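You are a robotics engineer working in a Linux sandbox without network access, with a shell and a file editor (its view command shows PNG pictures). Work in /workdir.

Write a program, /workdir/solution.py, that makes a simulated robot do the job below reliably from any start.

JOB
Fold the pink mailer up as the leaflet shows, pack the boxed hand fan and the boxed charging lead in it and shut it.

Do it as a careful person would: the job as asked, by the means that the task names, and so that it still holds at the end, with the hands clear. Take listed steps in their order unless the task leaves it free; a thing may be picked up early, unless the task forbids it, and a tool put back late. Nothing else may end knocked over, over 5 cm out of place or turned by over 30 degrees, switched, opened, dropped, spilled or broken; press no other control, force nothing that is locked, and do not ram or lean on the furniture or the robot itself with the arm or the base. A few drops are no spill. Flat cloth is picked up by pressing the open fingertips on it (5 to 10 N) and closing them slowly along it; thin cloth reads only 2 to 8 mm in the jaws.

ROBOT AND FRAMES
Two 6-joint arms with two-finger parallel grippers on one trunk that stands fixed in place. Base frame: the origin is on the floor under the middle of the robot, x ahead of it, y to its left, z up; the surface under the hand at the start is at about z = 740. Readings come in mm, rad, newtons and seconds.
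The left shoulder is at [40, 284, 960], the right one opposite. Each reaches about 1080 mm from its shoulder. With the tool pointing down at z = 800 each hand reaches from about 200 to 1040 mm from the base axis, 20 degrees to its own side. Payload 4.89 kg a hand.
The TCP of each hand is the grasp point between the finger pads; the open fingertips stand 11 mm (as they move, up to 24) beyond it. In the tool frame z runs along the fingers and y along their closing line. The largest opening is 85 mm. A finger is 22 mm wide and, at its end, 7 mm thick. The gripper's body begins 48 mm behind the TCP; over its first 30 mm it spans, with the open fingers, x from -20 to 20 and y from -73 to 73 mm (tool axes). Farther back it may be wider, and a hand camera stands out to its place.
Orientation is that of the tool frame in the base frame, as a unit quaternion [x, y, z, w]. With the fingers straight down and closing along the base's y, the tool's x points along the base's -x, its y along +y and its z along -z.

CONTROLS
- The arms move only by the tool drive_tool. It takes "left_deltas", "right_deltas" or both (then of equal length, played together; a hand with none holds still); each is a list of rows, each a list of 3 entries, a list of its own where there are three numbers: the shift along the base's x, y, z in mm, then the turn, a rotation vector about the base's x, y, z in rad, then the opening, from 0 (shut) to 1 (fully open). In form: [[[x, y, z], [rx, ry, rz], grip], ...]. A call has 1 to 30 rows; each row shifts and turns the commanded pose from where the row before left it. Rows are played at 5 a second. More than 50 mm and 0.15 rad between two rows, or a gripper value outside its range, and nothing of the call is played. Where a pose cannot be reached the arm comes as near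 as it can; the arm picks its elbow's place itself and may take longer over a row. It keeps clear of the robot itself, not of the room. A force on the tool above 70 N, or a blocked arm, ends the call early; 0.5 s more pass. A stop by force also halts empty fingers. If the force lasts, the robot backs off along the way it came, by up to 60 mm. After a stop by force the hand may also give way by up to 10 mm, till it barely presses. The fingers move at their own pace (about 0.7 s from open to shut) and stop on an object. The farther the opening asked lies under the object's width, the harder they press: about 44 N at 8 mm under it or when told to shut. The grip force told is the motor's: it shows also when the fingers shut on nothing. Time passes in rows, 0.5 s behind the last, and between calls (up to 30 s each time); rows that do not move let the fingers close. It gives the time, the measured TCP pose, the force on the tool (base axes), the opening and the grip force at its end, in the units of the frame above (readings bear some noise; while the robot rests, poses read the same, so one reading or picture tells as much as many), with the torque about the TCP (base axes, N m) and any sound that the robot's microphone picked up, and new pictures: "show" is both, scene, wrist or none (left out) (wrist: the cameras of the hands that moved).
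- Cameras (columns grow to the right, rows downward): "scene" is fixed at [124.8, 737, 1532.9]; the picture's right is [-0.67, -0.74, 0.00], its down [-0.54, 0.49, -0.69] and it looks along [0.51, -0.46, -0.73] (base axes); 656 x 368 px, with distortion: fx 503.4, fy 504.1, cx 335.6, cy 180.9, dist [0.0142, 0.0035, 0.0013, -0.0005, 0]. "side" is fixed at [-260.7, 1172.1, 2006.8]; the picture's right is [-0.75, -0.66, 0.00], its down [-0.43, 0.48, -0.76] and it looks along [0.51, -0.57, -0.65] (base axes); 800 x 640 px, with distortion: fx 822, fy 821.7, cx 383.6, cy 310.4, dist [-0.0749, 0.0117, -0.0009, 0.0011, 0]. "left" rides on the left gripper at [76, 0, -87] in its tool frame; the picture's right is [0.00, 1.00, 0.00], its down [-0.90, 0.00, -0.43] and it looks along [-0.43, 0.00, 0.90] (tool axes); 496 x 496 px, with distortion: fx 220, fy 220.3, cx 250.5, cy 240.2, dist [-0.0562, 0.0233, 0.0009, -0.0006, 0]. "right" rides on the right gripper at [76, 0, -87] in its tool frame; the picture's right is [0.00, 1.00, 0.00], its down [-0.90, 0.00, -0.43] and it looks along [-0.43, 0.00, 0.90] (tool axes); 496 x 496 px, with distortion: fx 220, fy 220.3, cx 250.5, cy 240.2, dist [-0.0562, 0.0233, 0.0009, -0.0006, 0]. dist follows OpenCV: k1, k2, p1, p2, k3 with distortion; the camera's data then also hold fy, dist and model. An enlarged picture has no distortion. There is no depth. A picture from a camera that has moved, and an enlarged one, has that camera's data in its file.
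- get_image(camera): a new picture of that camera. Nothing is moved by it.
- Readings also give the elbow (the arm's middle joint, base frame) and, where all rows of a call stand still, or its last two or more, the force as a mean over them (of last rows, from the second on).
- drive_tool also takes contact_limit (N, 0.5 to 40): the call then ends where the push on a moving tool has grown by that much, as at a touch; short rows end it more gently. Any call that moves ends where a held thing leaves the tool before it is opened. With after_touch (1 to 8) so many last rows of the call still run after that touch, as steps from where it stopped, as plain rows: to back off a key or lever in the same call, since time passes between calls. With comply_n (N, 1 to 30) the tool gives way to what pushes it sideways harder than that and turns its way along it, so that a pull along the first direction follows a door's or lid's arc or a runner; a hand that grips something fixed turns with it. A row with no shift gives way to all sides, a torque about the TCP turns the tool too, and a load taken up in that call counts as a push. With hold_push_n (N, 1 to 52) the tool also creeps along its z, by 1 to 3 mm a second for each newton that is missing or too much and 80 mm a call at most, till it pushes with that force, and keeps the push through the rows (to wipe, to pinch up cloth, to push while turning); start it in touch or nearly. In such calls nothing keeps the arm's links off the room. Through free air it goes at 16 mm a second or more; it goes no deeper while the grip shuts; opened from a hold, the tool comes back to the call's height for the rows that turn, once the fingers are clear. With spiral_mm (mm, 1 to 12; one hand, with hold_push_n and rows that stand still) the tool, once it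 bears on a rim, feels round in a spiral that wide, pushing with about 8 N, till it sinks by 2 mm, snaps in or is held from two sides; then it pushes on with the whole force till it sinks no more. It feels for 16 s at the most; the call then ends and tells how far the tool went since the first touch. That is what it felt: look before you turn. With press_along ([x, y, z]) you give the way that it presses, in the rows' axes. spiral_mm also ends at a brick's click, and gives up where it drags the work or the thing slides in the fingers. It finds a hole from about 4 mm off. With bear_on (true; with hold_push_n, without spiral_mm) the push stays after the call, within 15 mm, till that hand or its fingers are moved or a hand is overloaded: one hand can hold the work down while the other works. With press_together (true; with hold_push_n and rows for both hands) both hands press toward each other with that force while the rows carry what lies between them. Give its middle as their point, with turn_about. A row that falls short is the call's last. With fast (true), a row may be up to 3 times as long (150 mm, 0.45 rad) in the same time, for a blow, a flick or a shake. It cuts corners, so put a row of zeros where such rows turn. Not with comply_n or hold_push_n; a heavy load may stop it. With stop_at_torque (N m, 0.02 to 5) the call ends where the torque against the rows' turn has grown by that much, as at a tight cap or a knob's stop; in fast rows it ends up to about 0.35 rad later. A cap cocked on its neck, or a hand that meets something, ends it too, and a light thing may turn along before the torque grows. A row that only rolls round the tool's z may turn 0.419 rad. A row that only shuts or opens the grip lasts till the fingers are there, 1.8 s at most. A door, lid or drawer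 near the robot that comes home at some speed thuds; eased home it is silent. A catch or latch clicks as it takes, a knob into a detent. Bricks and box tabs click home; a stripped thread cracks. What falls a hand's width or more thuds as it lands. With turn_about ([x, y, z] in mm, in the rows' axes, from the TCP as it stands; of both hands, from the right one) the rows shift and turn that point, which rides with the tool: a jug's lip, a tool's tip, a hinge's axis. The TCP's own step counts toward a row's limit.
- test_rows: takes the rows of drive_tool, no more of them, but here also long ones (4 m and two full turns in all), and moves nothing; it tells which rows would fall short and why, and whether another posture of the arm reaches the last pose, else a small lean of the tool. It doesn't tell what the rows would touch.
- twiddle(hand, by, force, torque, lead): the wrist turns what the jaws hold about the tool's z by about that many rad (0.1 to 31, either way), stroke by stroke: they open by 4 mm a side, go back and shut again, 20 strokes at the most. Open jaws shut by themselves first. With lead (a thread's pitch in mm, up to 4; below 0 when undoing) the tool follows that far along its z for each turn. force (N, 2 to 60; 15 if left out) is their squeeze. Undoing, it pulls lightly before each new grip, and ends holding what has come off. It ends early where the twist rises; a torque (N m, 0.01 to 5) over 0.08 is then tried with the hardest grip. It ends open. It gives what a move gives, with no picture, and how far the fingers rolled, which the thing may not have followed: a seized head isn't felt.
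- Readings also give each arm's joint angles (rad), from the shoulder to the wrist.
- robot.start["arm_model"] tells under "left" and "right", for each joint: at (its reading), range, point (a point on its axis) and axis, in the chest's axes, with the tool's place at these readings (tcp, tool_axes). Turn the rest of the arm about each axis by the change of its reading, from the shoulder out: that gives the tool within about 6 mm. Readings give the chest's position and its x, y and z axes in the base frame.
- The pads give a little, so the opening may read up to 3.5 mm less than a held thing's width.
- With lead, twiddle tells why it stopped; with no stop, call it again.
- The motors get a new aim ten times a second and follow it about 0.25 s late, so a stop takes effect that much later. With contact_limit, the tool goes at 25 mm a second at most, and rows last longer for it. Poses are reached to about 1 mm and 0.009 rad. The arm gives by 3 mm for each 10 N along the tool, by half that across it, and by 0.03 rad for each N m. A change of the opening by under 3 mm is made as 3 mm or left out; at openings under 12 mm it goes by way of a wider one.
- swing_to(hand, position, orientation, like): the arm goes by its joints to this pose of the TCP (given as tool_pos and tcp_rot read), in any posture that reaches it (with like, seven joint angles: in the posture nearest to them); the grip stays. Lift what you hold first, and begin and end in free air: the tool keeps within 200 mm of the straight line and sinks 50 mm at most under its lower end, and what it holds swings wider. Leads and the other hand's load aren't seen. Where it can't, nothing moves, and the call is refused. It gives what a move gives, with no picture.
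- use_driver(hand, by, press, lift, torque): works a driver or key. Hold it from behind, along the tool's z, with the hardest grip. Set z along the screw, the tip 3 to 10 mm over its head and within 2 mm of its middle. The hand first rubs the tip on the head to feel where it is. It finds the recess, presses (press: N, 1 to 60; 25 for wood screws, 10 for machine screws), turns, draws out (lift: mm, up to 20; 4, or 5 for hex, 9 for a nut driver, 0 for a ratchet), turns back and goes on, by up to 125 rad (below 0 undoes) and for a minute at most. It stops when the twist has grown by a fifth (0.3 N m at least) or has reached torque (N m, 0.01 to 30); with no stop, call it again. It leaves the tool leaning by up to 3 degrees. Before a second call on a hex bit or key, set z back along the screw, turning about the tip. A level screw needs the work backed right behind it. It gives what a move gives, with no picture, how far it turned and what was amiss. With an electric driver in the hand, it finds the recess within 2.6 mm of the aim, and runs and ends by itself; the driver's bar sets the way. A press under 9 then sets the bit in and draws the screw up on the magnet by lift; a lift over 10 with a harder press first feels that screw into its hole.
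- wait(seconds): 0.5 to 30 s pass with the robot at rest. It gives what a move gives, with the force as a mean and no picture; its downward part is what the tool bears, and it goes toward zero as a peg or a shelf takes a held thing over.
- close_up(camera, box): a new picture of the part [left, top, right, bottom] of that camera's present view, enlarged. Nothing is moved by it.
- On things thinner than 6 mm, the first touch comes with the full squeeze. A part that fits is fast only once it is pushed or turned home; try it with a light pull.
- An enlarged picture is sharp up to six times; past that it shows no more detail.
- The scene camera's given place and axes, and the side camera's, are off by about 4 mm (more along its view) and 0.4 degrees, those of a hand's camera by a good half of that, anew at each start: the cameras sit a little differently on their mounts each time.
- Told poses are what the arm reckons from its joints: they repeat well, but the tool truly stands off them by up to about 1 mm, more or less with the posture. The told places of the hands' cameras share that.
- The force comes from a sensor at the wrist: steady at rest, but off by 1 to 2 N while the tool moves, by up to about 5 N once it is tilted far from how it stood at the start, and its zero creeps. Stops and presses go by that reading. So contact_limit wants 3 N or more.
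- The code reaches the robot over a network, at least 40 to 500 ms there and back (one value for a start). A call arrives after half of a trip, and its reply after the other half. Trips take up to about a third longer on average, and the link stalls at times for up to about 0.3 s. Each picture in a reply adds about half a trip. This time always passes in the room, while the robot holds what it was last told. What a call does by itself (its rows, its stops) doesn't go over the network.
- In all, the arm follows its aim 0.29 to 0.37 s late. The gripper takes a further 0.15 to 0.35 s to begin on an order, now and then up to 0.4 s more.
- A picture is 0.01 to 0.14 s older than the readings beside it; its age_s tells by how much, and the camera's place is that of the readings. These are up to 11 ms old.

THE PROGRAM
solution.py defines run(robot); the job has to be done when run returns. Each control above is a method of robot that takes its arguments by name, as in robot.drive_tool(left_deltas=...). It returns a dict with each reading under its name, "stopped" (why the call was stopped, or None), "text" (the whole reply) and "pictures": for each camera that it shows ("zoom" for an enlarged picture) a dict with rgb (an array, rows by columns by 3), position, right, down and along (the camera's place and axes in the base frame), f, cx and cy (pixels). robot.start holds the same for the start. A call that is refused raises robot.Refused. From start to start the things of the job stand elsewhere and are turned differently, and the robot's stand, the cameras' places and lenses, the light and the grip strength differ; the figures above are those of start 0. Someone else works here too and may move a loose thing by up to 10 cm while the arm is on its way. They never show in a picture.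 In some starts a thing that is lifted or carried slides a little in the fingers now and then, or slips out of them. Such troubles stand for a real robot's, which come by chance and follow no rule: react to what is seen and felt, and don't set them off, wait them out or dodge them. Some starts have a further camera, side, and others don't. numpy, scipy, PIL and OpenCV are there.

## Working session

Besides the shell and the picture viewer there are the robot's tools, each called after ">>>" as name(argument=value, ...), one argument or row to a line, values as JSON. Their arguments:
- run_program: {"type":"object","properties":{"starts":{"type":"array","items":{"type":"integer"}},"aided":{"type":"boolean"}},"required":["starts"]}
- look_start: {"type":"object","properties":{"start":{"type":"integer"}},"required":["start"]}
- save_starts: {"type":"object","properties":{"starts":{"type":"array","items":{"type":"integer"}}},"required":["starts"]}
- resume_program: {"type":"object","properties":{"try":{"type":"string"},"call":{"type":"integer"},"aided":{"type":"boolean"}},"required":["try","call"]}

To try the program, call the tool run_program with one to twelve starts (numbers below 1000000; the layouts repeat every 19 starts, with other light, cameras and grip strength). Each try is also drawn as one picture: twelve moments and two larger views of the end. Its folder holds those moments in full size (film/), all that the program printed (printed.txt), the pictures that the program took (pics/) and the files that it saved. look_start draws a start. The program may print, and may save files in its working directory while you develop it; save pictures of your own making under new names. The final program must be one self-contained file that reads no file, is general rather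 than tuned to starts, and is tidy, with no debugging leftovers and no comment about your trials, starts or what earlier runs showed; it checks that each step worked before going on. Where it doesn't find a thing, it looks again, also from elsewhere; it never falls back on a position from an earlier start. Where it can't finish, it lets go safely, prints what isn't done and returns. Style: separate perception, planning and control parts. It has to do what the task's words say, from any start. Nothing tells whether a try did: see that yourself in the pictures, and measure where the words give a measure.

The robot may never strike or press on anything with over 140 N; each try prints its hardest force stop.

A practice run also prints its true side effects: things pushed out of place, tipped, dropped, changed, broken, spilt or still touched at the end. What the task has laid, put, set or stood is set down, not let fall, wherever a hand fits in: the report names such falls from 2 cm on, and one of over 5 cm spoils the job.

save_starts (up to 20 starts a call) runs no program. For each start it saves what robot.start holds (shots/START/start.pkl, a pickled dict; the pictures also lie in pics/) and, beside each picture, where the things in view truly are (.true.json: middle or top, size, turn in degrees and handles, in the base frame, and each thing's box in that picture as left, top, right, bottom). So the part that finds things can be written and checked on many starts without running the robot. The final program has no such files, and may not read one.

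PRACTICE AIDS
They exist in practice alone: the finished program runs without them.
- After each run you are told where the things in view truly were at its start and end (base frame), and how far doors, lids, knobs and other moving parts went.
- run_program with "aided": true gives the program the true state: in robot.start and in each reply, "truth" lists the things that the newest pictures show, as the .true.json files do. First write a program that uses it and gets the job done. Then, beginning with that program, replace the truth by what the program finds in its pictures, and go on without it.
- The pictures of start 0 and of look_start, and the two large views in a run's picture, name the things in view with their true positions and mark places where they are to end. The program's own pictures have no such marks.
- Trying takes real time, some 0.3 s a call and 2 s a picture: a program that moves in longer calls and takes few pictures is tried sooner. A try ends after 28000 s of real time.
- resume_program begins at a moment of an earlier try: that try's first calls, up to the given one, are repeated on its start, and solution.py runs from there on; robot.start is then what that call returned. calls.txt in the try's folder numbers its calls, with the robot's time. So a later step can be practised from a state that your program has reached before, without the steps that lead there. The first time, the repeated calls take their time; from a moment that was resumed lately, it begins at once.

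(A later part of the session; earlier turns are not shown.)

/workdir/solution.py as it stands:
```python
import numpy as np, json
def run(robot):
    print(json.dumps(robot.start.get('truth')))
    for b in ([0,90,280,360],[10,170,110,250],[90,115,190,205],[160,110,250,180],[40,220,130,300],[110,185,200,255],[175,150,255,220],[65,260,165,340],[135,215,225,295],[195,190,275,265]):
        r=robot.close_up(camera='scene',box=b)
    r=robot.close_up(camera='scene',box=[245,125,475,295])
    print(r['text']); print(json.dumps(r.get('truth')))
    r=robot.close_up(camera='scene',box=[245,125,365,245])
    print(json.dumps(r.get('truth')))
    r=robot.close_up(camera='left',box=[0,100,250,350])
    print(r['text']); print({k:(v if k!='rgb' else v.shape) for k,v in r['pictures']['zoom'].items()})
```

>>> run_program(
  starts=[1],
  aided=true,
)

```text
start 1: the program ran to its end; ended at 6 s after 13 calls; force stops 0; side effects: none; picture: runs/002_start1/film.png
truly, at the start (base frame, mm): pink mailer middle [645.0, 202.0, 741.0], turned -60.0 degrees; boxed hand fan middle [742.0, -208.0, 758.0], turned -117.0 degrees; pink mailer inside top [648.0, 204.0, 743.0], turned -60.0 degrees; boxed charging lead middle [616.0, -165.0, 749.0], turned 165.0 degrees; electric cross screwdriver middle [663.0, -521.0, 899.0], turned 0.0 degrees; cross screwdriver middle [748.0, -521.0, 841.0], turned 0.0 degrees; way bar (green end pushed in: it drives in; red: o middle [663.0, -525.0, 848.0], slid to 5.0 (shut -5.0, open 5.0); electric cross screwdriver shaft middle [663.0, -520.0, 795.0], turned to -0.0 degrees (shut 0.0, open 360.0); pink mailer left outer wall middle [572.0, 329.0, 741.0], turned to -0.0 degrees (shut 90.0, open 0.0); pink mailer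 left wall top middle [552.0, 365.0, 741.0], turned to 0.0 degrees (shut 90.0, open 0.0); pink mailer left back ear middle [667.0, 371.0, 741.0], turned to 0.0 degrees (shut 90.0, open 0.0); pink mailer left inner wall middle [532.0, 400.0, 741.0], turned to 0.0 degrees (shut 90.0, open 0.0); pink mailer left front ear middle [489.0, 269.0, 741.0], turned to -0.0 degrees (shut 90.0, open 0.0); boxed spare switch middle [991.0, -395.0, 760.0], turned -90.0 degrees; pink mailer left lid wing middle [763.0, 414.0, 741.0], turned to 0.0 degrees (shut 90.0, open 0.0); pink mailer back wall middle [735.0, 254.0, 741.0], turned to -0.0 degrees (shut 90.0, open 0.0)
truly, at the end (base frame, mm): pink mailer middle [645.0, 202.0, 741.0], turned -60.0 degrees; boxed hand fan middle [742.0, -208.0, 758.0], turned -117.0 degrees; pink mailer inside top [648.0, 204.0, 743.0], turned -60.0 degrees; boxed charging lead middle [616.0, -165.0, 749.0], turned 165.0 degrees; electric cross screwdriver middle [663.0, -521.0, 899.0], turned 0.0 degrees; cross screwdriver middle [748.0, -521.0, 841.0], turned 0.0 degrees; way bar (green end pushed in: it drives in; red: o middle [663.0, -525.0, 848.0], slid to 5.0 (shut -5.0, open 5.0); electric cross screwdriver shaft middle [663.0, -520.0, 795.0], turned to -0.0 degrees (shut 0.0, open 360.0); pink mailer left outer wall middle [572.0, 329.0, 741.0], turned to -0.0 degrees (shut 90.0, open 0.0); pink mailer left wall top middle [552.0, 365.0, 741.0], turned to 0.0 degrees (shut 90.0, open 0.0); pink mailer left back ear middle [667.0, 371.0, 741.0], turned to 0.0 degrees (shut 90.0, open 0.0); pink mailer left inner wall middle [532.0, 400.0, 741.0], turned to 0.0 degrees (shut 90.0, open 0.0); pink mailer left front ear middle [489.0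, 269.0, 741.0], turned to -0.0 degrees (shut 90.0, open 0.0); boxed spare switch middle [991.0, -395.0, 760.0], turned -90.0 degrees; pink mailer left lid wing middle [763.0, 414.0, 741.0], turned to 0.0 degrees (shut 90.0, open 0.0); pink mailer back wall middle [735.0, 254.0, 741.0], turned to -0.0 degrees (shut 90.0, open 0.0)
truly, parts that move: way bar (green end pushed in: it drives in; red: o slides from -5 (shut) to 5 (open) mm: 5 at the start, 5 to 5 on the way, 5 at the end; electric cross screwdriver shaft turns from 0 (shut) to 360 (open) degrees: -0 at the start, -0 to -0 on the way, -0 at the end; pink mailer left outer wall turns from 90 (shut) to 0 (open) degrees: -0 at the start, -0 to -0 on the way, -0 at the end; pink mailer left wall top turns from 90 (shut) to 0 (open) degrees: 0 at the start, 0 to 0 on the way, 0 at the end; pink mailer left back ear turns from 90 (shut) to 0 (open) degrees: 0 at the start, 0 to 0 on the way, 0 at the end; pink mailer left inner wall turns from 90 (shut) to 0 (open) degrees: 0 at the start, 0 to 0 on the way, 0 at the end; pink mailer left front ear turns from 90 (shut) to 0 (open) degrees: -0 at the start, -0 to -0 on the way, -0 at the end; pink mailer left lid wing turns from 90 (shut) to 0 (open) degrees: 0 at the start, 0 to 0 on the way, 0 at the end
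], "yaw": 0.0, "tilt": 0, "foot_top_z": [832.0, 966.0]}, {"name": "cross screwdriver", "centre": [748.0, -521.0, 841.0], "size": [32.0, 28.0, 190.0], "yaw": 0.0, "tilt": 1, "foot_top_z": [746.0, 936.0]}, {"name": "way bar (green end pushed in: it drives in; red: o", "centre": [663.0, -525.0, 848.0], "moves": "slides", "axis": [0.0, -1.0, -0.01], "now": 5.0, "shut_open": [-5.0, 5.0]}, {"name": "electric cross screwdriver shaft", "centre": [663.0, -520.0, 795.0], "moves": "turns", "axis": [0.0, -0.01, 1.0], "pivot": [663.0, -520.0, 746.0], "now": -0.0, "shut_open": [0.0, 360.0]}, {"name": "pink mailer left outer wall", "centre": [572.0, 329.0, 741.0], "moves": "turns", "axis": [0.87, 0.49, 0.0], "pivot": [591.0, 296.0, 741.0], "now": -0.0, "shut_open": [90.0, 0.0]}, {"name": "pink mailer left wall top", "centre": [552.0, 365.0, 741.0], "moves": "turns", "axis": [0.87, 0.49, 0.0], "pivot": [554.0, 362.0, 741.0], "now": 0.0, "shut_open": [90.0, 0.0]}, {"name": "pink mailer left back ear", "centre": [667.0, 371.0, 741.0], "handles": [[652.0, 390.0, 741.0]], "moves": "turns", "axis": [0.87, 0.49, 0.0], "pivot": [684.0, 345.0, 741.0], "now": 0.0, "shut_open": [90.0, 0.0]}, {"name": "pink mailer left inner wall", "centre": [532.0, 400.0, 741.0], "handles": [[518.0, 425.0, 741.0]], "moves": "turns", "axis": [0.87, 0.49, 0.0], "pivot": [551.0, 368.0, 741.0], "now": 0.0, "shut_open": [90.0, 0.0]}, {"name": "pink mailer left front ear", "centre": [489.0, 269.0, 741.0], "handles": [[480.0, 292.0, 741.0]], "moves": "turns", "axis": [0.87, 0.49, 0.0], "pivot": [502.0, 242.0, 741.0], "now": -0.0, "shut_open": [90.0, 0.0]}, {"name": "boxed spare switch", "centre": [991.0, -395.0, 760.0], "size": [45.0, 55.0, 40.0], "yaw": -90.0, "tilt": 0, "foot_top_z": [740.0, 780.0]}, {"name": "pink mailer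 left lid wing", "centre": [763.0, 414.0, 741.0], "handles": [[759.0, 446.0, 741.0]], "moves": "turns", "axis": [0.87, 0.49, 0.0], "pivot": [775.0, 388.0, 741.0], "now": 0.0, "shut_open": [90.0, 0.0]}, {"name": "pink mailer back wall", "centre": [735.0, 254.0, 741.0], "moves": "turns", "axis": [0.49, -0.87, 0.0], "pivot": [702.0, 235.0, 741.0], "now": -0.0, "shut_open": [90.0, 0.0]}]
1.92 times; it has an f, cx and cy of its own
{'position': array([ 533.7,  363.2, 1129.1]), 'right': array([-2.e-03,  1.e+00, -6.e-04]), 'down': array([0.9024, 0.0021, 0.4309]), 'along': array([ 4.309e-01,  3.000e-04, -9.024e-01]), 'f': 422.7, 'cx': 496.7, 'cy': 278.7, 'age_s': 0.041, 'rgb': (496, 496, 3)}
```

```bash
cd /workdir; ls runs/002_start1 runs/002_start1/*/; python3 -c "
from PIL import Image
import glob
fs=sorted(glob.glob('runs/002_start1/pics/*zoom*.png'))
print(fs,[Image.open(f).size for f in fs])
M=Image.new('RGB',(1950,1650))
for i,f in enumerate(fs[1:10]):
    im=Image.open(f); im=im.resize((650,int(650*im.size[1]/im.size[0])))
    M.paste(im,((i%3)*650,(i//3)*550))
M.save('pics/leaf.png')
"
```

```text
runs/002_start1:
calls.txt
film
film.png
pics
printed.txt
solution.py

runs/002_start1/film/:
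00_0s.png
01_0s.png
02_0s.png
03_5s.png
04_5s.png
05_5s.png
06_5s.png
07_5s.png
08_5s.png
09_6s.png
10_6s.png
11_6s.png

runs/002_start1/pics/:
000_left.json
000_left.png
000_right.json
000_right.png
000_scene.json
000_scene.png
000_side.json
000_side.png
001_zoom.json
001_zoom.png
002_zoom.json
002_zoom.png
003_zoom.json
003_zoom.png
004_zoom.json
004_zoom.png
005_zoom.json
005_zoom.png
006_zoom.json
006_zoom.png
007_zoom.json
007_zoom.png
008_zoom.json
008_zoom.png
009_zoom.json
009_zoom.png
010_zoom.json
010_zoom.png
011_zoom.json
011_zoom.png
012_zoom.json
012_zoom.png
014_zoom.json
014_zoom.png
['runs/002_start1/pics/001_zoom.png', 'runs/002_start1/pics/002_zoom.png', 'runs/002_start1/pics/003_zoom.png', 'runs/002_start1/pics/004_zoom.png', 'runs/002_start1/pics/005_zoom.png', 'runs/002_start1/pics/006_zoom.png', 'runs/002_start1/pics/007_zoom.png', 'runs/002_start1/pics/008_zoom.png', 'runs/002_start1/pics/009_zoom.png', 'runs/002_start1/pics/010_zoom.png', 'runs/002_start1/pics/011_zoom.png', 'runs/002_start1/pics/012_zoom.png', 'runs/002_start1/pics/014_zoom.png'] [(656, 373), (656, 373), (656, 373), (656, 373), (656, 373), (656, 373), (656, 373), (656, 373), (656, 373), (656, 373), (656, 373), (656, 373), (496, 496)]
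```

View /workdir/pics/leaf.png

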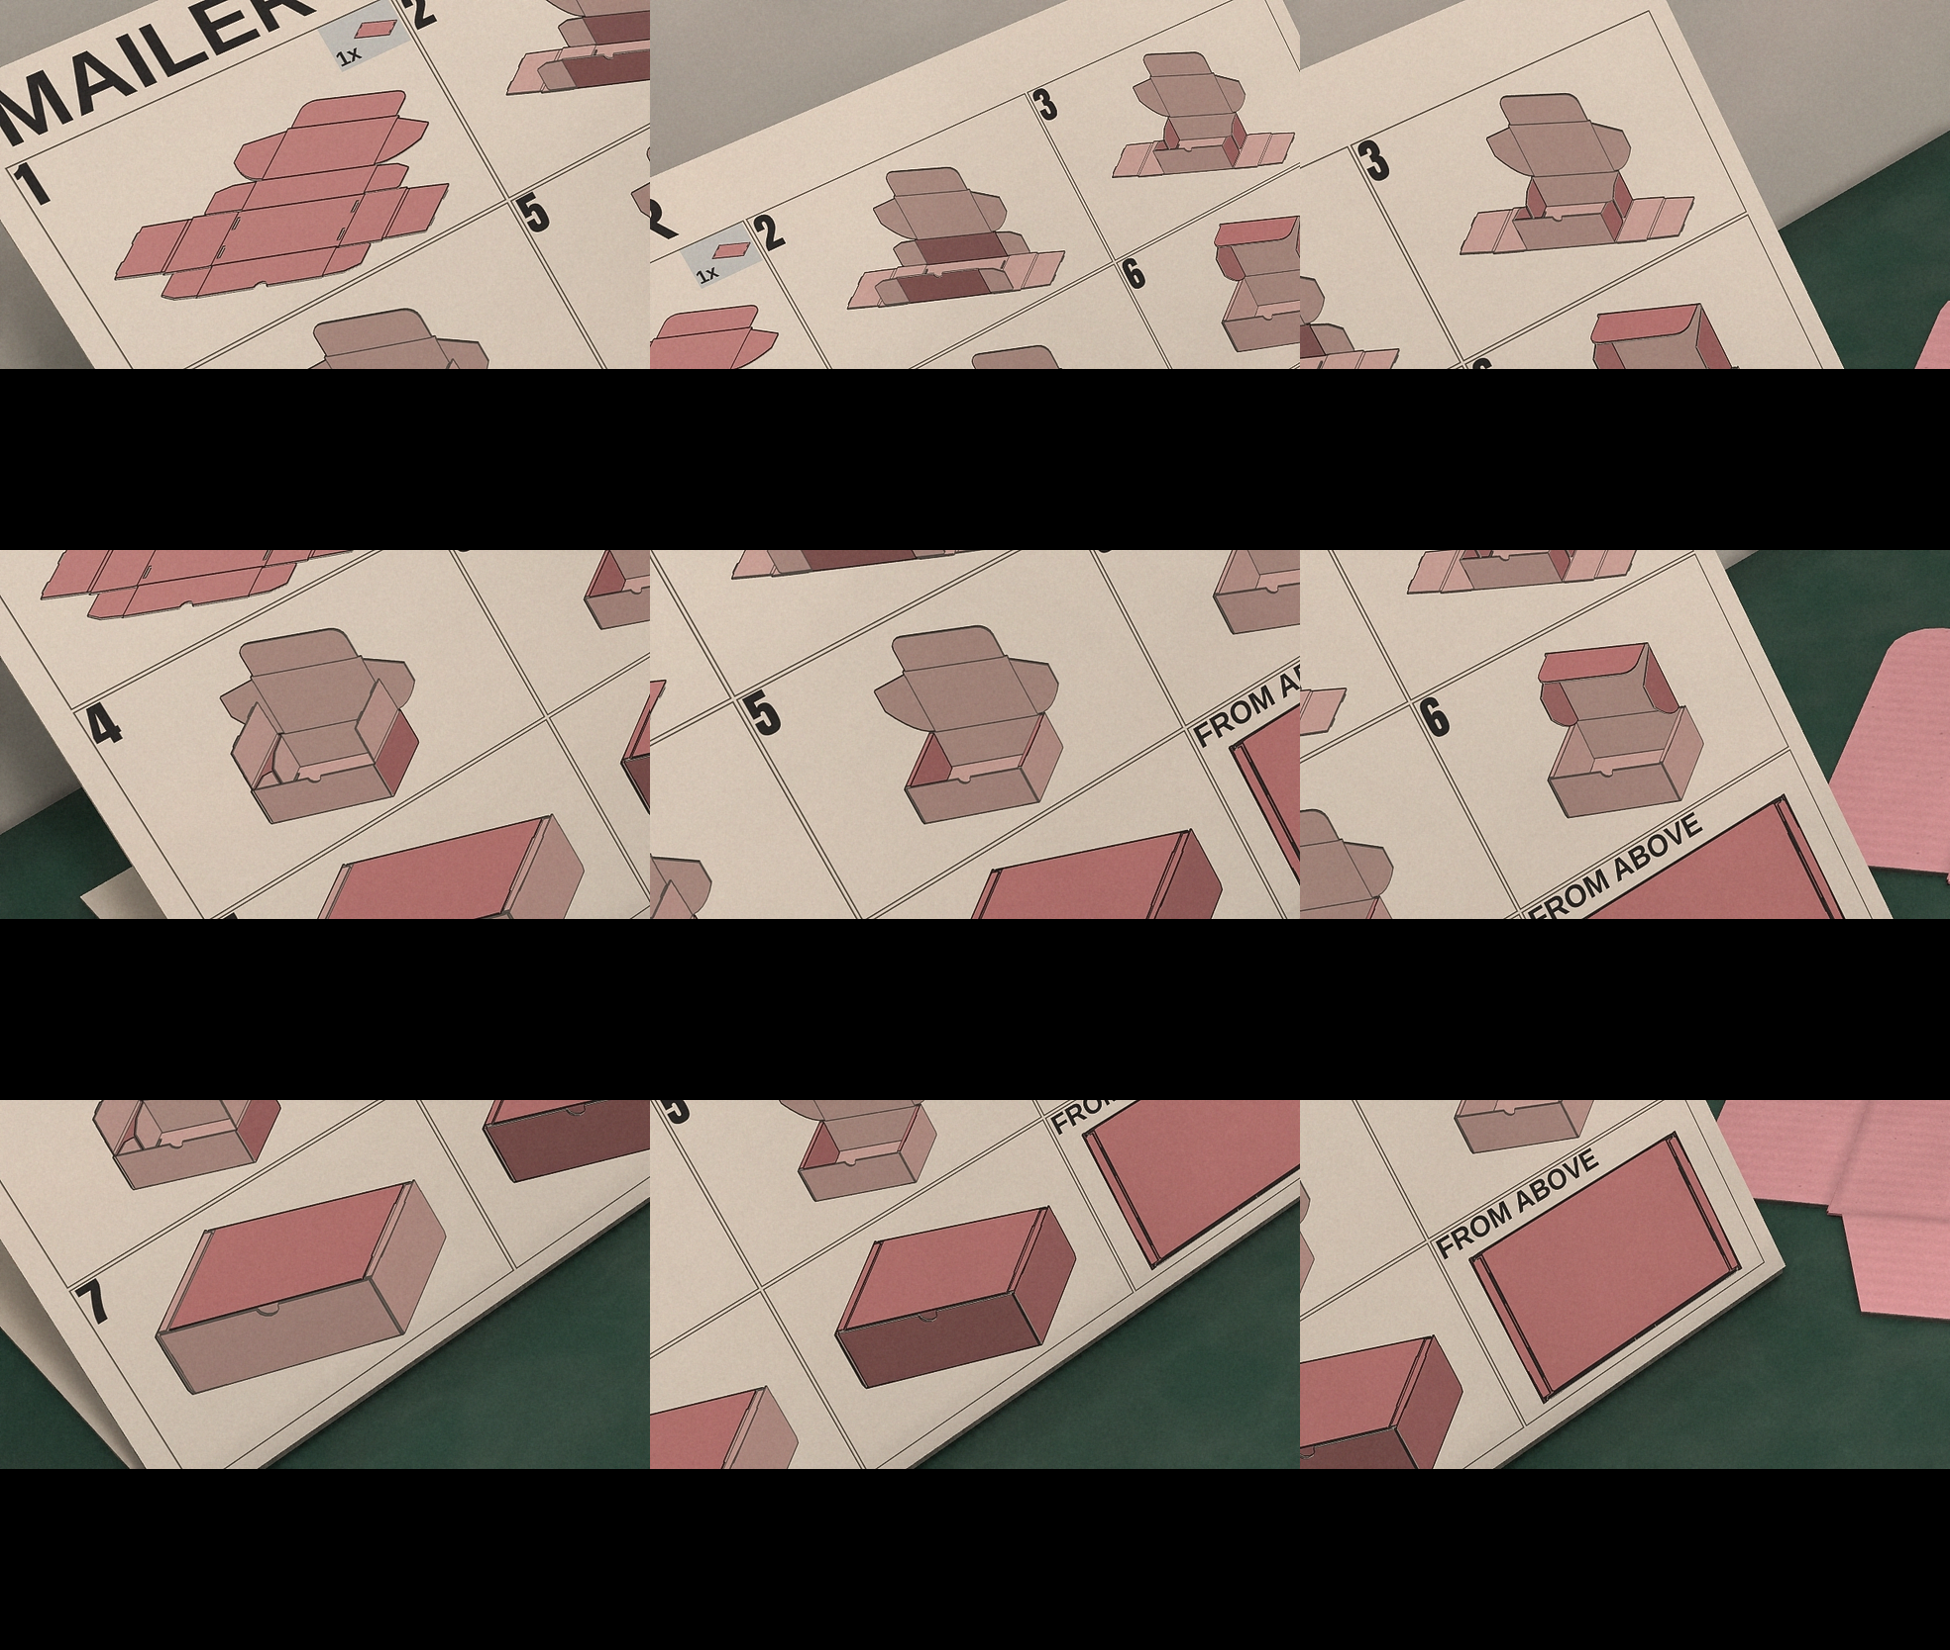

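```bash
cd /workdir; python3 -c "
import json,glob
for l in open('runs/002_start1/printed.txt'):
    if l.startswith('['):
        print([t['name'].replace('pink mailer','') for t in json.loads(l)])
    else: print(l[:300])
import numpy as np
from collections import defaultdict
A=defaultdict(list)
for s in range(19):
    T={}
    for f in glob.glob(f'shots/{s}/pics/*.true.json'):
        for t in json.load(open(f))['things']: T[t['name']]=t
    m=T['pink mailer']; a=np.radians(m['yaw']); R=np.array([[np.cos(a),-np.sin(a),0],[np.sin(a),np.cos(a),0],[0,0,1]]); c=np.array(m['centre'])
    for n,t in T.items():
        if 'mailer' in n and 'pivot' in t:
            A[n].append(np.r_[R.T@(t['centre']-c),R.T@(t['pivot']-c),R.T@np.array(t['axis']),R.T@(np.array(t['handles'][0])-c) if 'handles' in t else [0,0,0], t['shut_open']])
np.set_printoptions(precision=1,suppress=True,linewidth=200)
for n in A: print(n,len(A[n]),np.mean(A[n],0))
"; cat runs/002_start1/calls.txt | head -5
```

```text
['', 'boxed hand fan', ' inside', 'boxed charging lead', 'electric cross screwdriver', 'cross screwdriver', 'way bar (green end pushed in: it drives in; red: o', 'electric cross screwdriver shaft', ' left outer wall', ' left wall top', ' left back ear', ' left inner wall', ' left front ear', 'boxed spare switch', ' left lid wing', ' back wall']
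2.20 times; it has an f, cx and cy of its own

['', 'boxed hand fan', ' inside', 'boxed charging lead', 'electric cross screwdriver', 'cross screwdriver', 'way bar (green end pushed in: it drives in; red: o', 'electric cross screwdriver shaft', ' left outer wall', ' left wall top', ' left back ear', ' left inner wall', ' left front ear', 'boxed spare switch', ' left lid wing', ' back wall']
['', 'boxed hand fan', ' inside', 'boxed charging lead', 'electric cross screwdriver', 'cross screwdriver', 'way bar (green end pushed in: it drives in; red: o', 'electric cross screwdriver shaft', ' left outer wall', ' left wall top', ' left back ear', ' left inner wall', ' left front ear', 'boxed spare switch', ' left lid wing', ' back wall']
1.92 times; it has an f, cx and cy of its own

{'position': array([ 533.7,  363.2, 1129.1]), 'right': array([-2.e-03,  1.e+00, -6.e-04]), 'down': array([0.9024, 0.0021, 0.4309]), 'along': array([ 4.309e-01,  3.000e-04, -9.024e-01]), 'f': 422.7, 'cx': 496.7, 'cy': 278.7, 'age_s': 0.041, 'rgb': (496, 496, 3)}

pink mailer left front ear 18 [-135.2 -102.7    0.  -104.9 -104.8    0.     0.     1.     0.  -159.5  -98.6    0.    90.     0. ]
pink mailer front wall 16 [  -0.1 -103.9    0.     0.   -66.4    0.    -1.     0.     0.     0.     0.     0.    90.     0. ]
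pink mailer left outer wall 19 [-146.     0.1    0.  -108.4    0.2    0.     0.     1.     0.     0.     0.     0.    90.     0. ]
pink mailer left wall top 19 [-186.9    0.1    0.  -183.4    0.2    0.     0.     1.     0.     0.     0.     0.    90.     0. ]
pink mailer left inner wall 18 [-227.2    0.1    0.  -190.1    0.3    0.     0.     1.     0.  -256.4    0.1    0.    90.     0. ]
pink mailer right front ear 10 [ 134.8 -102.8    0.   104.8 -104.8    0.    -0.    -1.     0.   159.3  -98.9    0.    90.     0. ]
pink mailer left back ear 15 [-135.1  102.9    0.  -104.9  104.8    0.     0.     1.     0.  -159.4   98.7    0.    90.     0. ]
pink mailer left lid wing 6 [-125.   207.5    0.   -96.4  205.4    0.     0.     1.     0.  -154.5  220.6    0.    90.     0. ]
pink mailer back wall 14 [  0.  104.2   0.   -0.   66.6   0.    1.   -0.    0.    0.    0.    0.   90.    0. ]
pink mailer right inner wall 12 [227.    0.2   0.  190.1   0.4   0.    0.   -1.    0.  256.3   0.5   0.   90.    0. ]
pink mailer right wall top 10 [186.9   0.3   0.  183.2   0.3   0.    0.   -1.    0.    0.    0.    0.   90.    0. ]
pink mailer right back ear 4 [135.1 103.1   0.  104.8 105.    0.    0.   -1.    0.  158.9  98.9   0.   90.    0. ]
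pink mailer right lid wing 2 [124.6 207.2   0.   96.5 204.9   0.    0.   -1.    0.  153.8 220.4   0.   90.    0. ]
pink mailer right outer wall 9 [146.   -0.1   0.  108.2   0.1   0.   -0.   -1.    0.    0.    0.    0.   90.    0. ]
pink mailer lid 2 [  0.6 206.1   0.    0.2 140.8   0.    1.   -0.    0.    0.    0.    0.   90.    0. ]
1 0.2 s close_up
2 0.7 s close_up
3 1.1 s close_up
4 1.5 s close_up
5 1.9 s close_up
```

View /workdir/runs/002_start1/film.png

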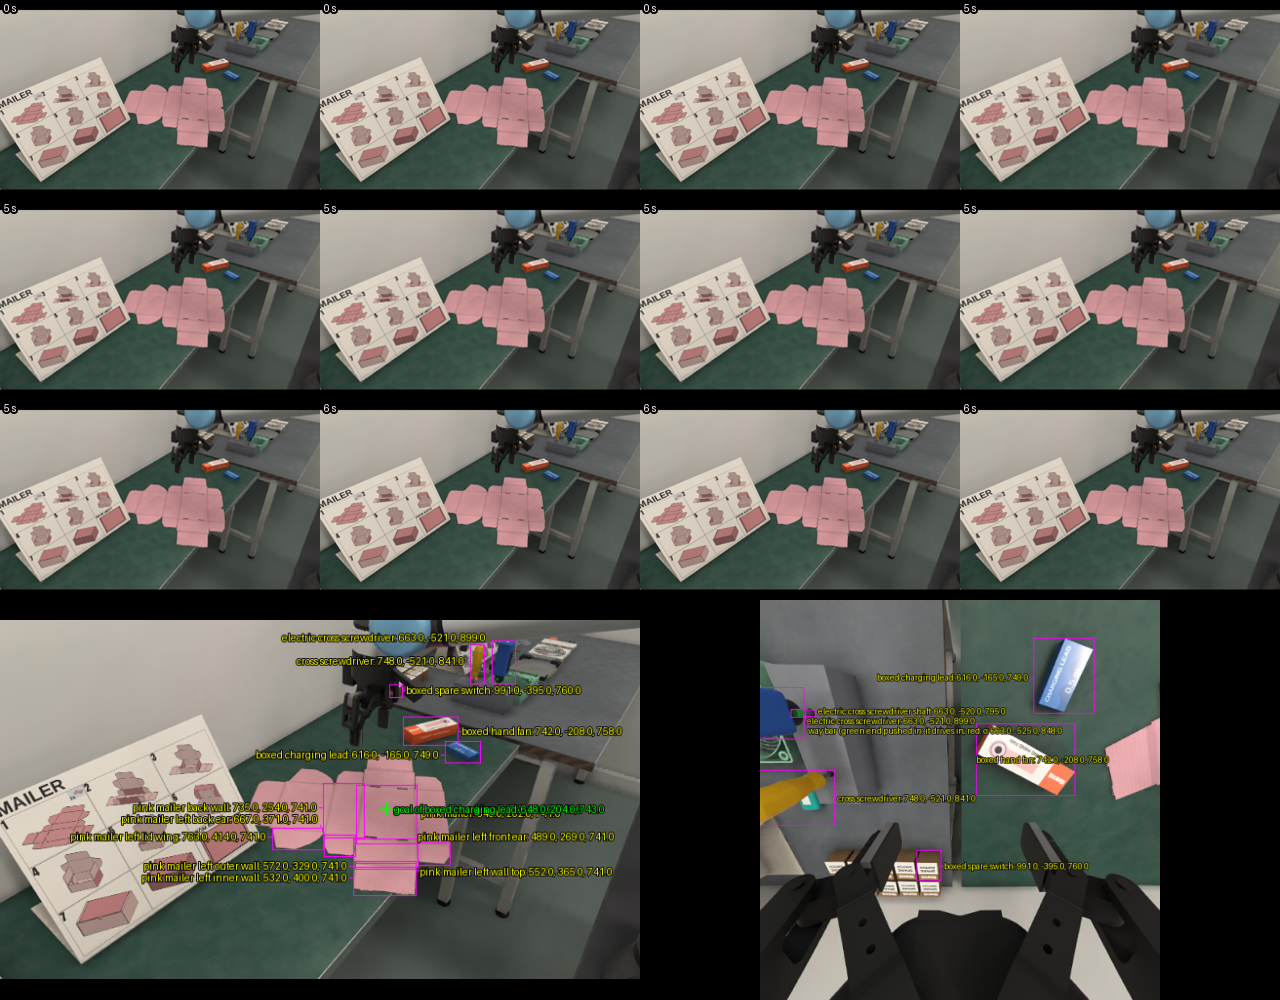

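```bash
mkdir -p /workdir/dev; cd /workdir/dev; cat > lib0.py <<'EOF'
import numpy as np, json, pickle
from scipy.spatial.transform import Rotation as Rot
np.set_printoptions(precision=1, suppress=True, linewidth=200)
def unit(v):
    v=np.asarray(v,float); return v/np.linalg.norm(v)
def axes(z,x):
    z=unit(z); x=np.asarray(x,float); x=unit(x-z*(x@z)); return np.column_stack([x,np.cross(z,x),z])
class Bot:
    def __init__(s,robot):
        s.r=robot; s.last=robot.start; s.cmd={}; s.T={}
        s.note(robot.start)
        for h in ('left','right'):
            p,R=s.pose(h); s.cmd[h]=[p,R,min(1,max(0,s.last[h+'_finger_gap']/85))]
    def note(s,o):
        for t in o.get('truth') or []: s.T[t['name'].replace('pink mailer','m')]=t
    def pose(s,h):
        return np.array(s.last[h+'_tool_pos'],float),Rot.from_quat(s.last[h+'_tcp_rot']).as_matrix()
    def move(s,step=40,astep=0.12,show=None,**goals):
        n=1; G={}
        for h,(p,R,g) in goals.items():
            p0,R0,g0=s.cmd[h]; p=p0 if p is None else np.asarray(p,float); R=R0 if R is None else R; g=g0 if g is None else g
            rv=Rot.from_matrix(R@R0.T).as_rotvec(); G[h]=(p-p0,rv,g); s.cmd[h]=[p,R,g]
            n=max(n,int(np.ceil(np.linalg.norm(p-p0)/step)),int(np.ceil(np.linalg.norm(rv)/astep)))
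        k=0
        while k<n:
            m=min(30,n-k); k+=m
            kw={h+'_deltas':[[(d/n).tolist(),(rv/n).tolist(),float(g)]]*m for h,(d,rv,g) in G.items()}
            if show and k==n: kw['show']=show
            s.last=s.r.drive_tool(**kw); s.note(s.last)
            if s.last['stopped']: print('STOP',s.last['stopped'])
        return s.last
EOF
cat > e1.py <<'EOF'
def run(robot):
    b=Bot(robot)
    m=b.T['m']; a=np.radians(m['yaw']); M=Rot.from_euler('z',a).as_matrix(); c=np.array(m['centre']); c[2]=740
    Rl=M@axes([0,-0.43,-0.9],[0,-1,0])
    b.move(right=([500,-400,1050],None,None))
    for (x,y) in ((0,-20),(-160,-20),(-130,170),(0,260),(130,170),(160,-20)):
        cam=c+M@[x,y,260]
        o=b.move(left=(cam-Rl@[76,0,-87],Rl,1))
        print(b.cmd['left'][0],b.pose('left')[0])
        robot.close_up(camera='left',box=[120,110,380,370])
    print(o['text'])
    # look at the right gripper from the side
    Rr=axes([0,0,-1],[-1,0,0])
    b.move(left=([600,330,1000],axes([0,0,-1],[-1,0,0]),1))
    Rl=axes([-0.43,-0.9,0],[-1,0,0])
    b.move(left=(np.array([600,300,1000])-Rl@[76,0,-87],Rl,1),right=([600,-100,1000],Rr,1))
    robot.get_image(camera='left')
    robot.close_up(camera='left',box=[150,70,350,270])
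    Rr=axes([0,0,-1],[0,-1,0])
    for g in (1,0.5,0.15,0):
        b.move(right=(None,Rr,g)); o=b.move(right=(None,Rr,g)); print(o['right_finger_gap'],b.pose('right')[0])
        robot.close_up(camera='left',box=[190,140,310,260])
    robot.close_up(camera='left',box=[150,70,350,270])
    b.move(right=(None,axes([0,0,-1],[-1,0,0]),0))
    robot.close_up(camera='left',box=[190,140,310,260])
    print(robot.test_rows(right_deltas=[[[900,0,0],[0,0,0],0]]))
EOF
cat lib0.py e1.py > ../solution.py
```

```text
(no output)
```

>>> run_program(
  starts=[5],
  aided=true,
)

```text
start 5: the program ran to its end; ended at 42 s after 33 calls; force stops 0; side effects: none; picture: runs/003_start5/film.png
truly, at the start (base frame, mm): pink mailer middle [672.0, 166.0, 741.0], turned -92.0 degrees; boxed hand fan middle [630.0, -183.0, 758.0], turned 29.0 degrees; pink mailer inside top [676.0, 166.0, 743.0], turned -92.0 degrees; boxed charging lead middle [839.0, -143.0, 749.0], turned -35.0 degrees; pink mailer left front ear middle [574.0, 305.0, 741.0], turned to -0.0 degrees (shut 90.0, open 0.0); pink mailer left outer wall middle [677.0, 312.0, 741.0], turned to -0.0 degrees (shut 90.0, open 0.0); pink mailer left wall top middle [678.0, 353.0, 741.0], turned to 0.0 degrees (shut 90.0, open 0.0); pink mailer left inner wall middle [680.0, 393.0, 741.0], turned to 0.0 degrees (shut 90.0, open 0.0); electric cross screwdriver middle [663.0, -521.0, 899.0], turned 0.0 degrees; pink mailer right inner wall middle [664.0, -61.0, 741.0], turned to 0.0 degrees (shut 90.0, open 0.0); cross screwdriver middle [748.0, -521.0, 841.0], turned 0.0 degrees; pink mailer right wall top middle [665.0, -21.0, 741.0], turned to 0.0 degrees (shut 90.0, open 0.0); pink mailer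 front wall middle [568.0, 170.0, 741.0], turned to 0.0 degrees (shut 90.0, open 0.0); way bar (green end pushed in: it drives in; red: o middle [663.0, -526.0, 848.0], slid to 5.0 (shut -5.0, open 5.0); pink mailer left back ear middle [779.0, 298.0, 741.0], turned to 0.0 degrees (shut 90.0, open 0.0); pink mailer right outer wall middle [667.0, 20.0, 741.0], turned to -0.0 degrees (shut 90.0, open 0.0)
truly, at the end (base frame, mm): pink mailer middle [672.0, 166.0, 741.0], turned -92.0 degrees; boxed hand fan middle [630.0, -183.0, 758.0], turned 29.0 degrees; pink mailer inside top [676.0, 166.0, 743.0], turned -92.0 degrees; boxed charging lead middle [839.0, -143.0, 749.0], turned -35.0 degrees; pink mailer left front ear middle [574.0, 305.0, 741.0], turned to -0.0 degrees (shut 90.0, open 0.0); pink mailer right inner wall middle [664.0, -61.0, 741.0], turned to 0.0 degrees (shut 90.0, open 0.0); pink mailer right wall top middle [665.0, -21.0, 741.0], turned to 0.0 degrees (shut 90.0, open 0.0); pink mailer right outer wall middle [667.0, 20.0, 741.0], turned to -0.0 degrees (shut 90.0, open 0.0); pink mailer right front ear middle [564.0, 35.0, 741.0], turned to -0.0 degrees (shut 90.0, open 0.0); pink mailer front wall middle [568.0, 170.0, 741.0], turned to 0.0 degrees (shut 90.0, open 0.0); pink mailer left outer wall middle [677.0, 312.0, 741.0], turned to -0.0 degrees (shut 90.0, open 0.0); pink mailer left wall top middle [678.0, 353.0, 741.0], turned to 0.0 degrees (shut 90.0, open 0.0); pink mailer left inner wall middle [680.0, 393.0, 741.0], turned to 0.0 degrees (shut 90.0, open 0.0); pink mailer right back ear middle [770.0, 27.0, 741.0], turned to 0.0 degrees (shut 90.0, open 0.0); pink mailer left back ear middle [779.0, 298.0, 741.0], turned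 to 0.0 degrees (shut 90.0, open 0.0); pink mailer right lid wing middle [874.0, 34.0, 741.0], turned to 0.0 degrees (shut 90.0, open 0.0)
truly, parts that move: pink mailer left front ear turns from 90 (shut) to 0 (open) degrees: -0 at the start, -0 to -0 on the way, -0 at the end; pink mailer left outer wall turns from 90 (shut) to 0 (open) degrees: -0 at the start, -0 to -0 on the way, -0 at the end; pink mailer left wall top turns from 90 (shut) to 0 (open) degrees: 0 at the start, 0 to 0 on the way, 0 at the end; pink mailer left inner wall turns from 90 (shut) to 0 (open) degrees: 0 at the start, 0 to 0 on the way, 0 at the end; pink mailer right inner wall turns from 90 (shut) to 0 (open) degrees: 0 at the start, 0 to 0 on the way, 0 at the end; pink mailer right wall top turns from 90 (shut) to 0 (open) degrees: 0 at the start, 0 to 0 on the way, 0 at the end; pink mailer front wall turns from 90 (shut) to 0 (open) degrees: 0 at the start, 0 to 0 on the way, 0 at the end; way bar (green end pushed in: it drives in; red: o slides from -5 (shut) to 5 (open) mm: 5 at the start, 5 to 5 on the way, 5 at the end
ailer left front ear', 'centre': [574.0, 305.0, 741.0], 'handles': [[579.0, 329.0, 741.0]], 'moves': 'turns', 'axis': [1.0, -0.04, 0.0], 'pivot': [571.0, 275.0, 741.0], 'now': -0.0, 'shut_open': [90.0, 0.0]}, {'name': 'pink mailer right inner wall', 'centre': [664.0, -61.0, 741.0], 'handles': [[663.0, -90.0, 741.0]], 'moves': 'turns', 'axis': [-1.0, 0.04, 0.0], 'pivot': [665.0, -24.0, 741.0], 'now': 0.0, 'shut_open': [90.0, 0.0]}, {'name': 'pink mailer right wall top', 'centre': [665.0, -21.0, 741.0], 'moves': 'turns', 'axis': [-1.0, 0.04, 0.0], 'pivot': [665.0, -17.0, 741.0], 'now': 0.0, 'shut_open': [90.0, 0.0]}, {'name': 'pink mailer right outer wall', 'centre':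 [667.0, 20.0, 741.0], 'moves': 'turns', 'axis': [-1.0, 0.04, 0.0], 'pivot': [668.0, 58.0, 741.0], 'now': -0.0, 'shut_open': [90.0, 0.0]}, {'name': 'pink mailer right front ear', 'centre': [564.0, 35.0, 741.0], 'handles': [[568.0, 10.0, 741.0]], 'moves': 'turns', 'axis': [-1.0, 0.04, 0.0], 'pivot': [563.0, 65.0, 741.0], 'now': -0.0, 'shut_open': [90.0, 0.0]}, {'name': 'pink mailer front wall', 'centre': [568.0, 170.0, 741.0], 'moves': 'turns', 'axis': [0.04, 1.0, 0.0], 'pivot': [605.0, 168.0, 741.0], 'now': 0.0, 'shut_open': [90.0, 0.0]}, {'name': 'pink mailer left outer wall', 'centre': [677.0, 312.0, 741.0], 'moves': 'turns', 'axis': [1.0, -0.04, 0.0], 'pivot': [676.0, 274.0, 741.0], 'now': -0.0, 'shut_open': [90.0, 0.0]}, {'name': 'pink mailer left wall top', 'centre': [678.0, 353.0, 741.0], 'moves': 'turns', 'axis': [1.0, -0.04, 0.0], 'pivot': [678.0, 349.0, 741.0], 'now': 0.0, 'shut_open': [90.0, 0.0]}, {'name': 'pink mailer left inner wall', 'centre': [680.0, 393.0, 741.0], 'handles': [[681.0, 422.0, 741.0]], 'moves': 'turns', 'axis': [1.0, -0.04, 0.0], 'pivot': [679.0, 356.0, 741.0], 'now': 0.0, 'shut_open': [90.0, 0.0]}, {'name': 'pink mailer right back ear', 'centre': [770.0, 27.0, 741.0], 'handles': [[765.0, 3.0, 741.0]], 'moves': 'turns', 'axis': [-1.0, 0.04, 0.0], 'pivot': [773.0, 58.0, 741.0], 'now': 0.0, 'shut_open': [90.0, 0.0]}, {'name': 'pink mailer left back ear', 'centre': [779.0, 298.0, 741.0], 'handles': [[776.0, 322.0, 741.0]], 'moves': 'turns', 'axis': [1.0, -0.04, 0.0], 'pivot': [780.0, 267.0, 741.0], 'now': 0.0, 'shut_open': [90.0, 0.0]}, {'name': 'pink mailer right lid wing', 'centre': [874.0, 34.0, 741.0], 'handles': [[886.0, 3.0, 741.0]], 'moves': 'turns', 'axis': [-1.0, 0.04, 0.0], 'pivot': [873.0, 62.0, 741.0], 'now': 0.0, 'shut_open': [90.0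, 0.0]}], 'pictures': {}}
```

```bash
cd /workdir; ls runs/*start5/pics; cat runs/*start5/printed.txt | cut -c1-600
```

```text
000_left.json
000_left.png
000_right.json
000_right.png
000_scene.json
000_scene.png
000_side.json
000_side.png
003_zoom.json
003_zoom.png
006_zoom.json
006_zoom.png
008_zoom.json
008_zoom.png
010_zoom.json
010_zoom.png
013_zoom.json
013_zoom.png
015_zoom.json
015_zoom.png
019_left.json
019_left.png
020_zoom.json
020_zoom.png
024_zoom.json
024_zoom.png
027_zoom.json
027_zoom.png
031_zoom.json
031_zoom.png
034_zoom.json
034_zoom.png
035_zoom.json
035_zoom.png
038_zoom.json
038_zoom.png
[683.1 165.6 888.7] [682.5 165.1 888.8]
[688.6 325.5 888.7] [687.8 325.4 888.3]
[877.5 288.9 888.7] [842.1 295.9 888.3]
[962.9 155.8 888.7] [842.8 292.8 888.1]
[868.4  29.1 888.7] [748.  165.7 887.3]
[677.5   5.7 888.7] [557.5 143.1 887.9]
time: 15.0
left_tool_pos: [557.5, 143.1, 887.9]
left_tcp_rot: [0.017, 0.976, 0.004, -0.216]
left_wrist_force: [2.8, -2.5, 1.4]
left_moment: [0.34, 0.31, -0.14]
left_finger_gap: 85.1
left_gripper_force: 0.0
left_joint angles: [0.234, 0.515, 0.0, 1.536, 1.623, 1.487, 0.182]
left_elbow: [261.7, 364.8, 1330.0]
right_tool_pos: [499.9, -399.6, 1050.0]
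right_tcp_rot: [0.0, 1.0, 0.0, 0.0]
right_wrist_force: [-0.1, -0.1, 0.0]
right_moment: [0.03, 0.0, -0.01]
right_finger_gap: 85.1
right_gripper_force: 0.2
right_joint angles: [-0.264, -0.148, 0.0, 1.946, 1.799, 1.571, -0.264]
right_elbow: [1.0, -397.0, 1380.0]
left joints allow a turn about the tool's z of: [3.142, -2.793]
chest position: [0.1, 0.0, 960.0]
chest axes: [[1.0, 0.0001, -0.0001], [-0.0001, 1.0, 0.0], [0.0001, 0.0, 1.0]]
85.1 [599.2 -99.9 999.8]
41.9 [599.2 -99.9 999.8]
13.2 [599.2 -99.9 999.8]
0.0 [599.2 -99.9 999.8]
{'stopped': None, 'text': 'right hand would fall short: row 1 (row 1: joint 3 at its end (1 is at the shoulder); short by 621.0 mm and 0.0 rad; no clear posture reaches the last pose from here)', 'right hand would fall short': 'row 1 (row 1: joint 3 at its end (1 is at the shoulder); short by 621.0 mm and 0.0 rad; no clear posture reaches the last pose from here)', 'truth': [{'name': 'pink mailer', 'centre': [672.0, 166.0, 741.0], 'size': [216.0, 133.0, 3.0], 'yaw': -92.0, 'tilt': 0, 'foot_top_z': [740.0, 743.0]}, {'name': 'boxed hand fan', 'centre': [630.0, -183.0, 758.0], 'size': [165.0, 50.
```

```bash
cd /workdir; cat > dev/mont.py <<'EOF'
import sys,glob
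from PIL import Image, ImageDraw
# usage: mont.py out nx width files...
out,nx,w=sys.argv[1],int(sys.argv[2]),int(sys.argv[3]); fs=sys.argv[4:]
ims=[Image.open(f).convert('RGB') for f in fs]
ims=[im.resize((w,int(w*im.size[1]/im.size[0])),Image.LANCZOS) for im in ims]
rows=[ims[i:i+nx] for i in range(0,len(ims),nx)]
H=[max(i.size[1] for i in r) for r in rows]
M=Image.new('RGB',(w*nx,sum(H))); d=ImageDraw.Draw(M); k=0
for j,r in enumerate(rows):
    for i,im in enumerate(r):
        M.paste(im,(i*w,sum(H[:j]))); d.text((i*w+3,sum(H[:j])+3),fs[k].split('/')[-1][:-4],fill=(255,255,0)); k+=1
M.save(out)
EOF
P=runs/003_start5/pics; python3 dev/mont.py pics/a.png 4 496 $P/019_left.png $P/02*zoom.png $P/03*zoom.png
```

```text
(no output)
```

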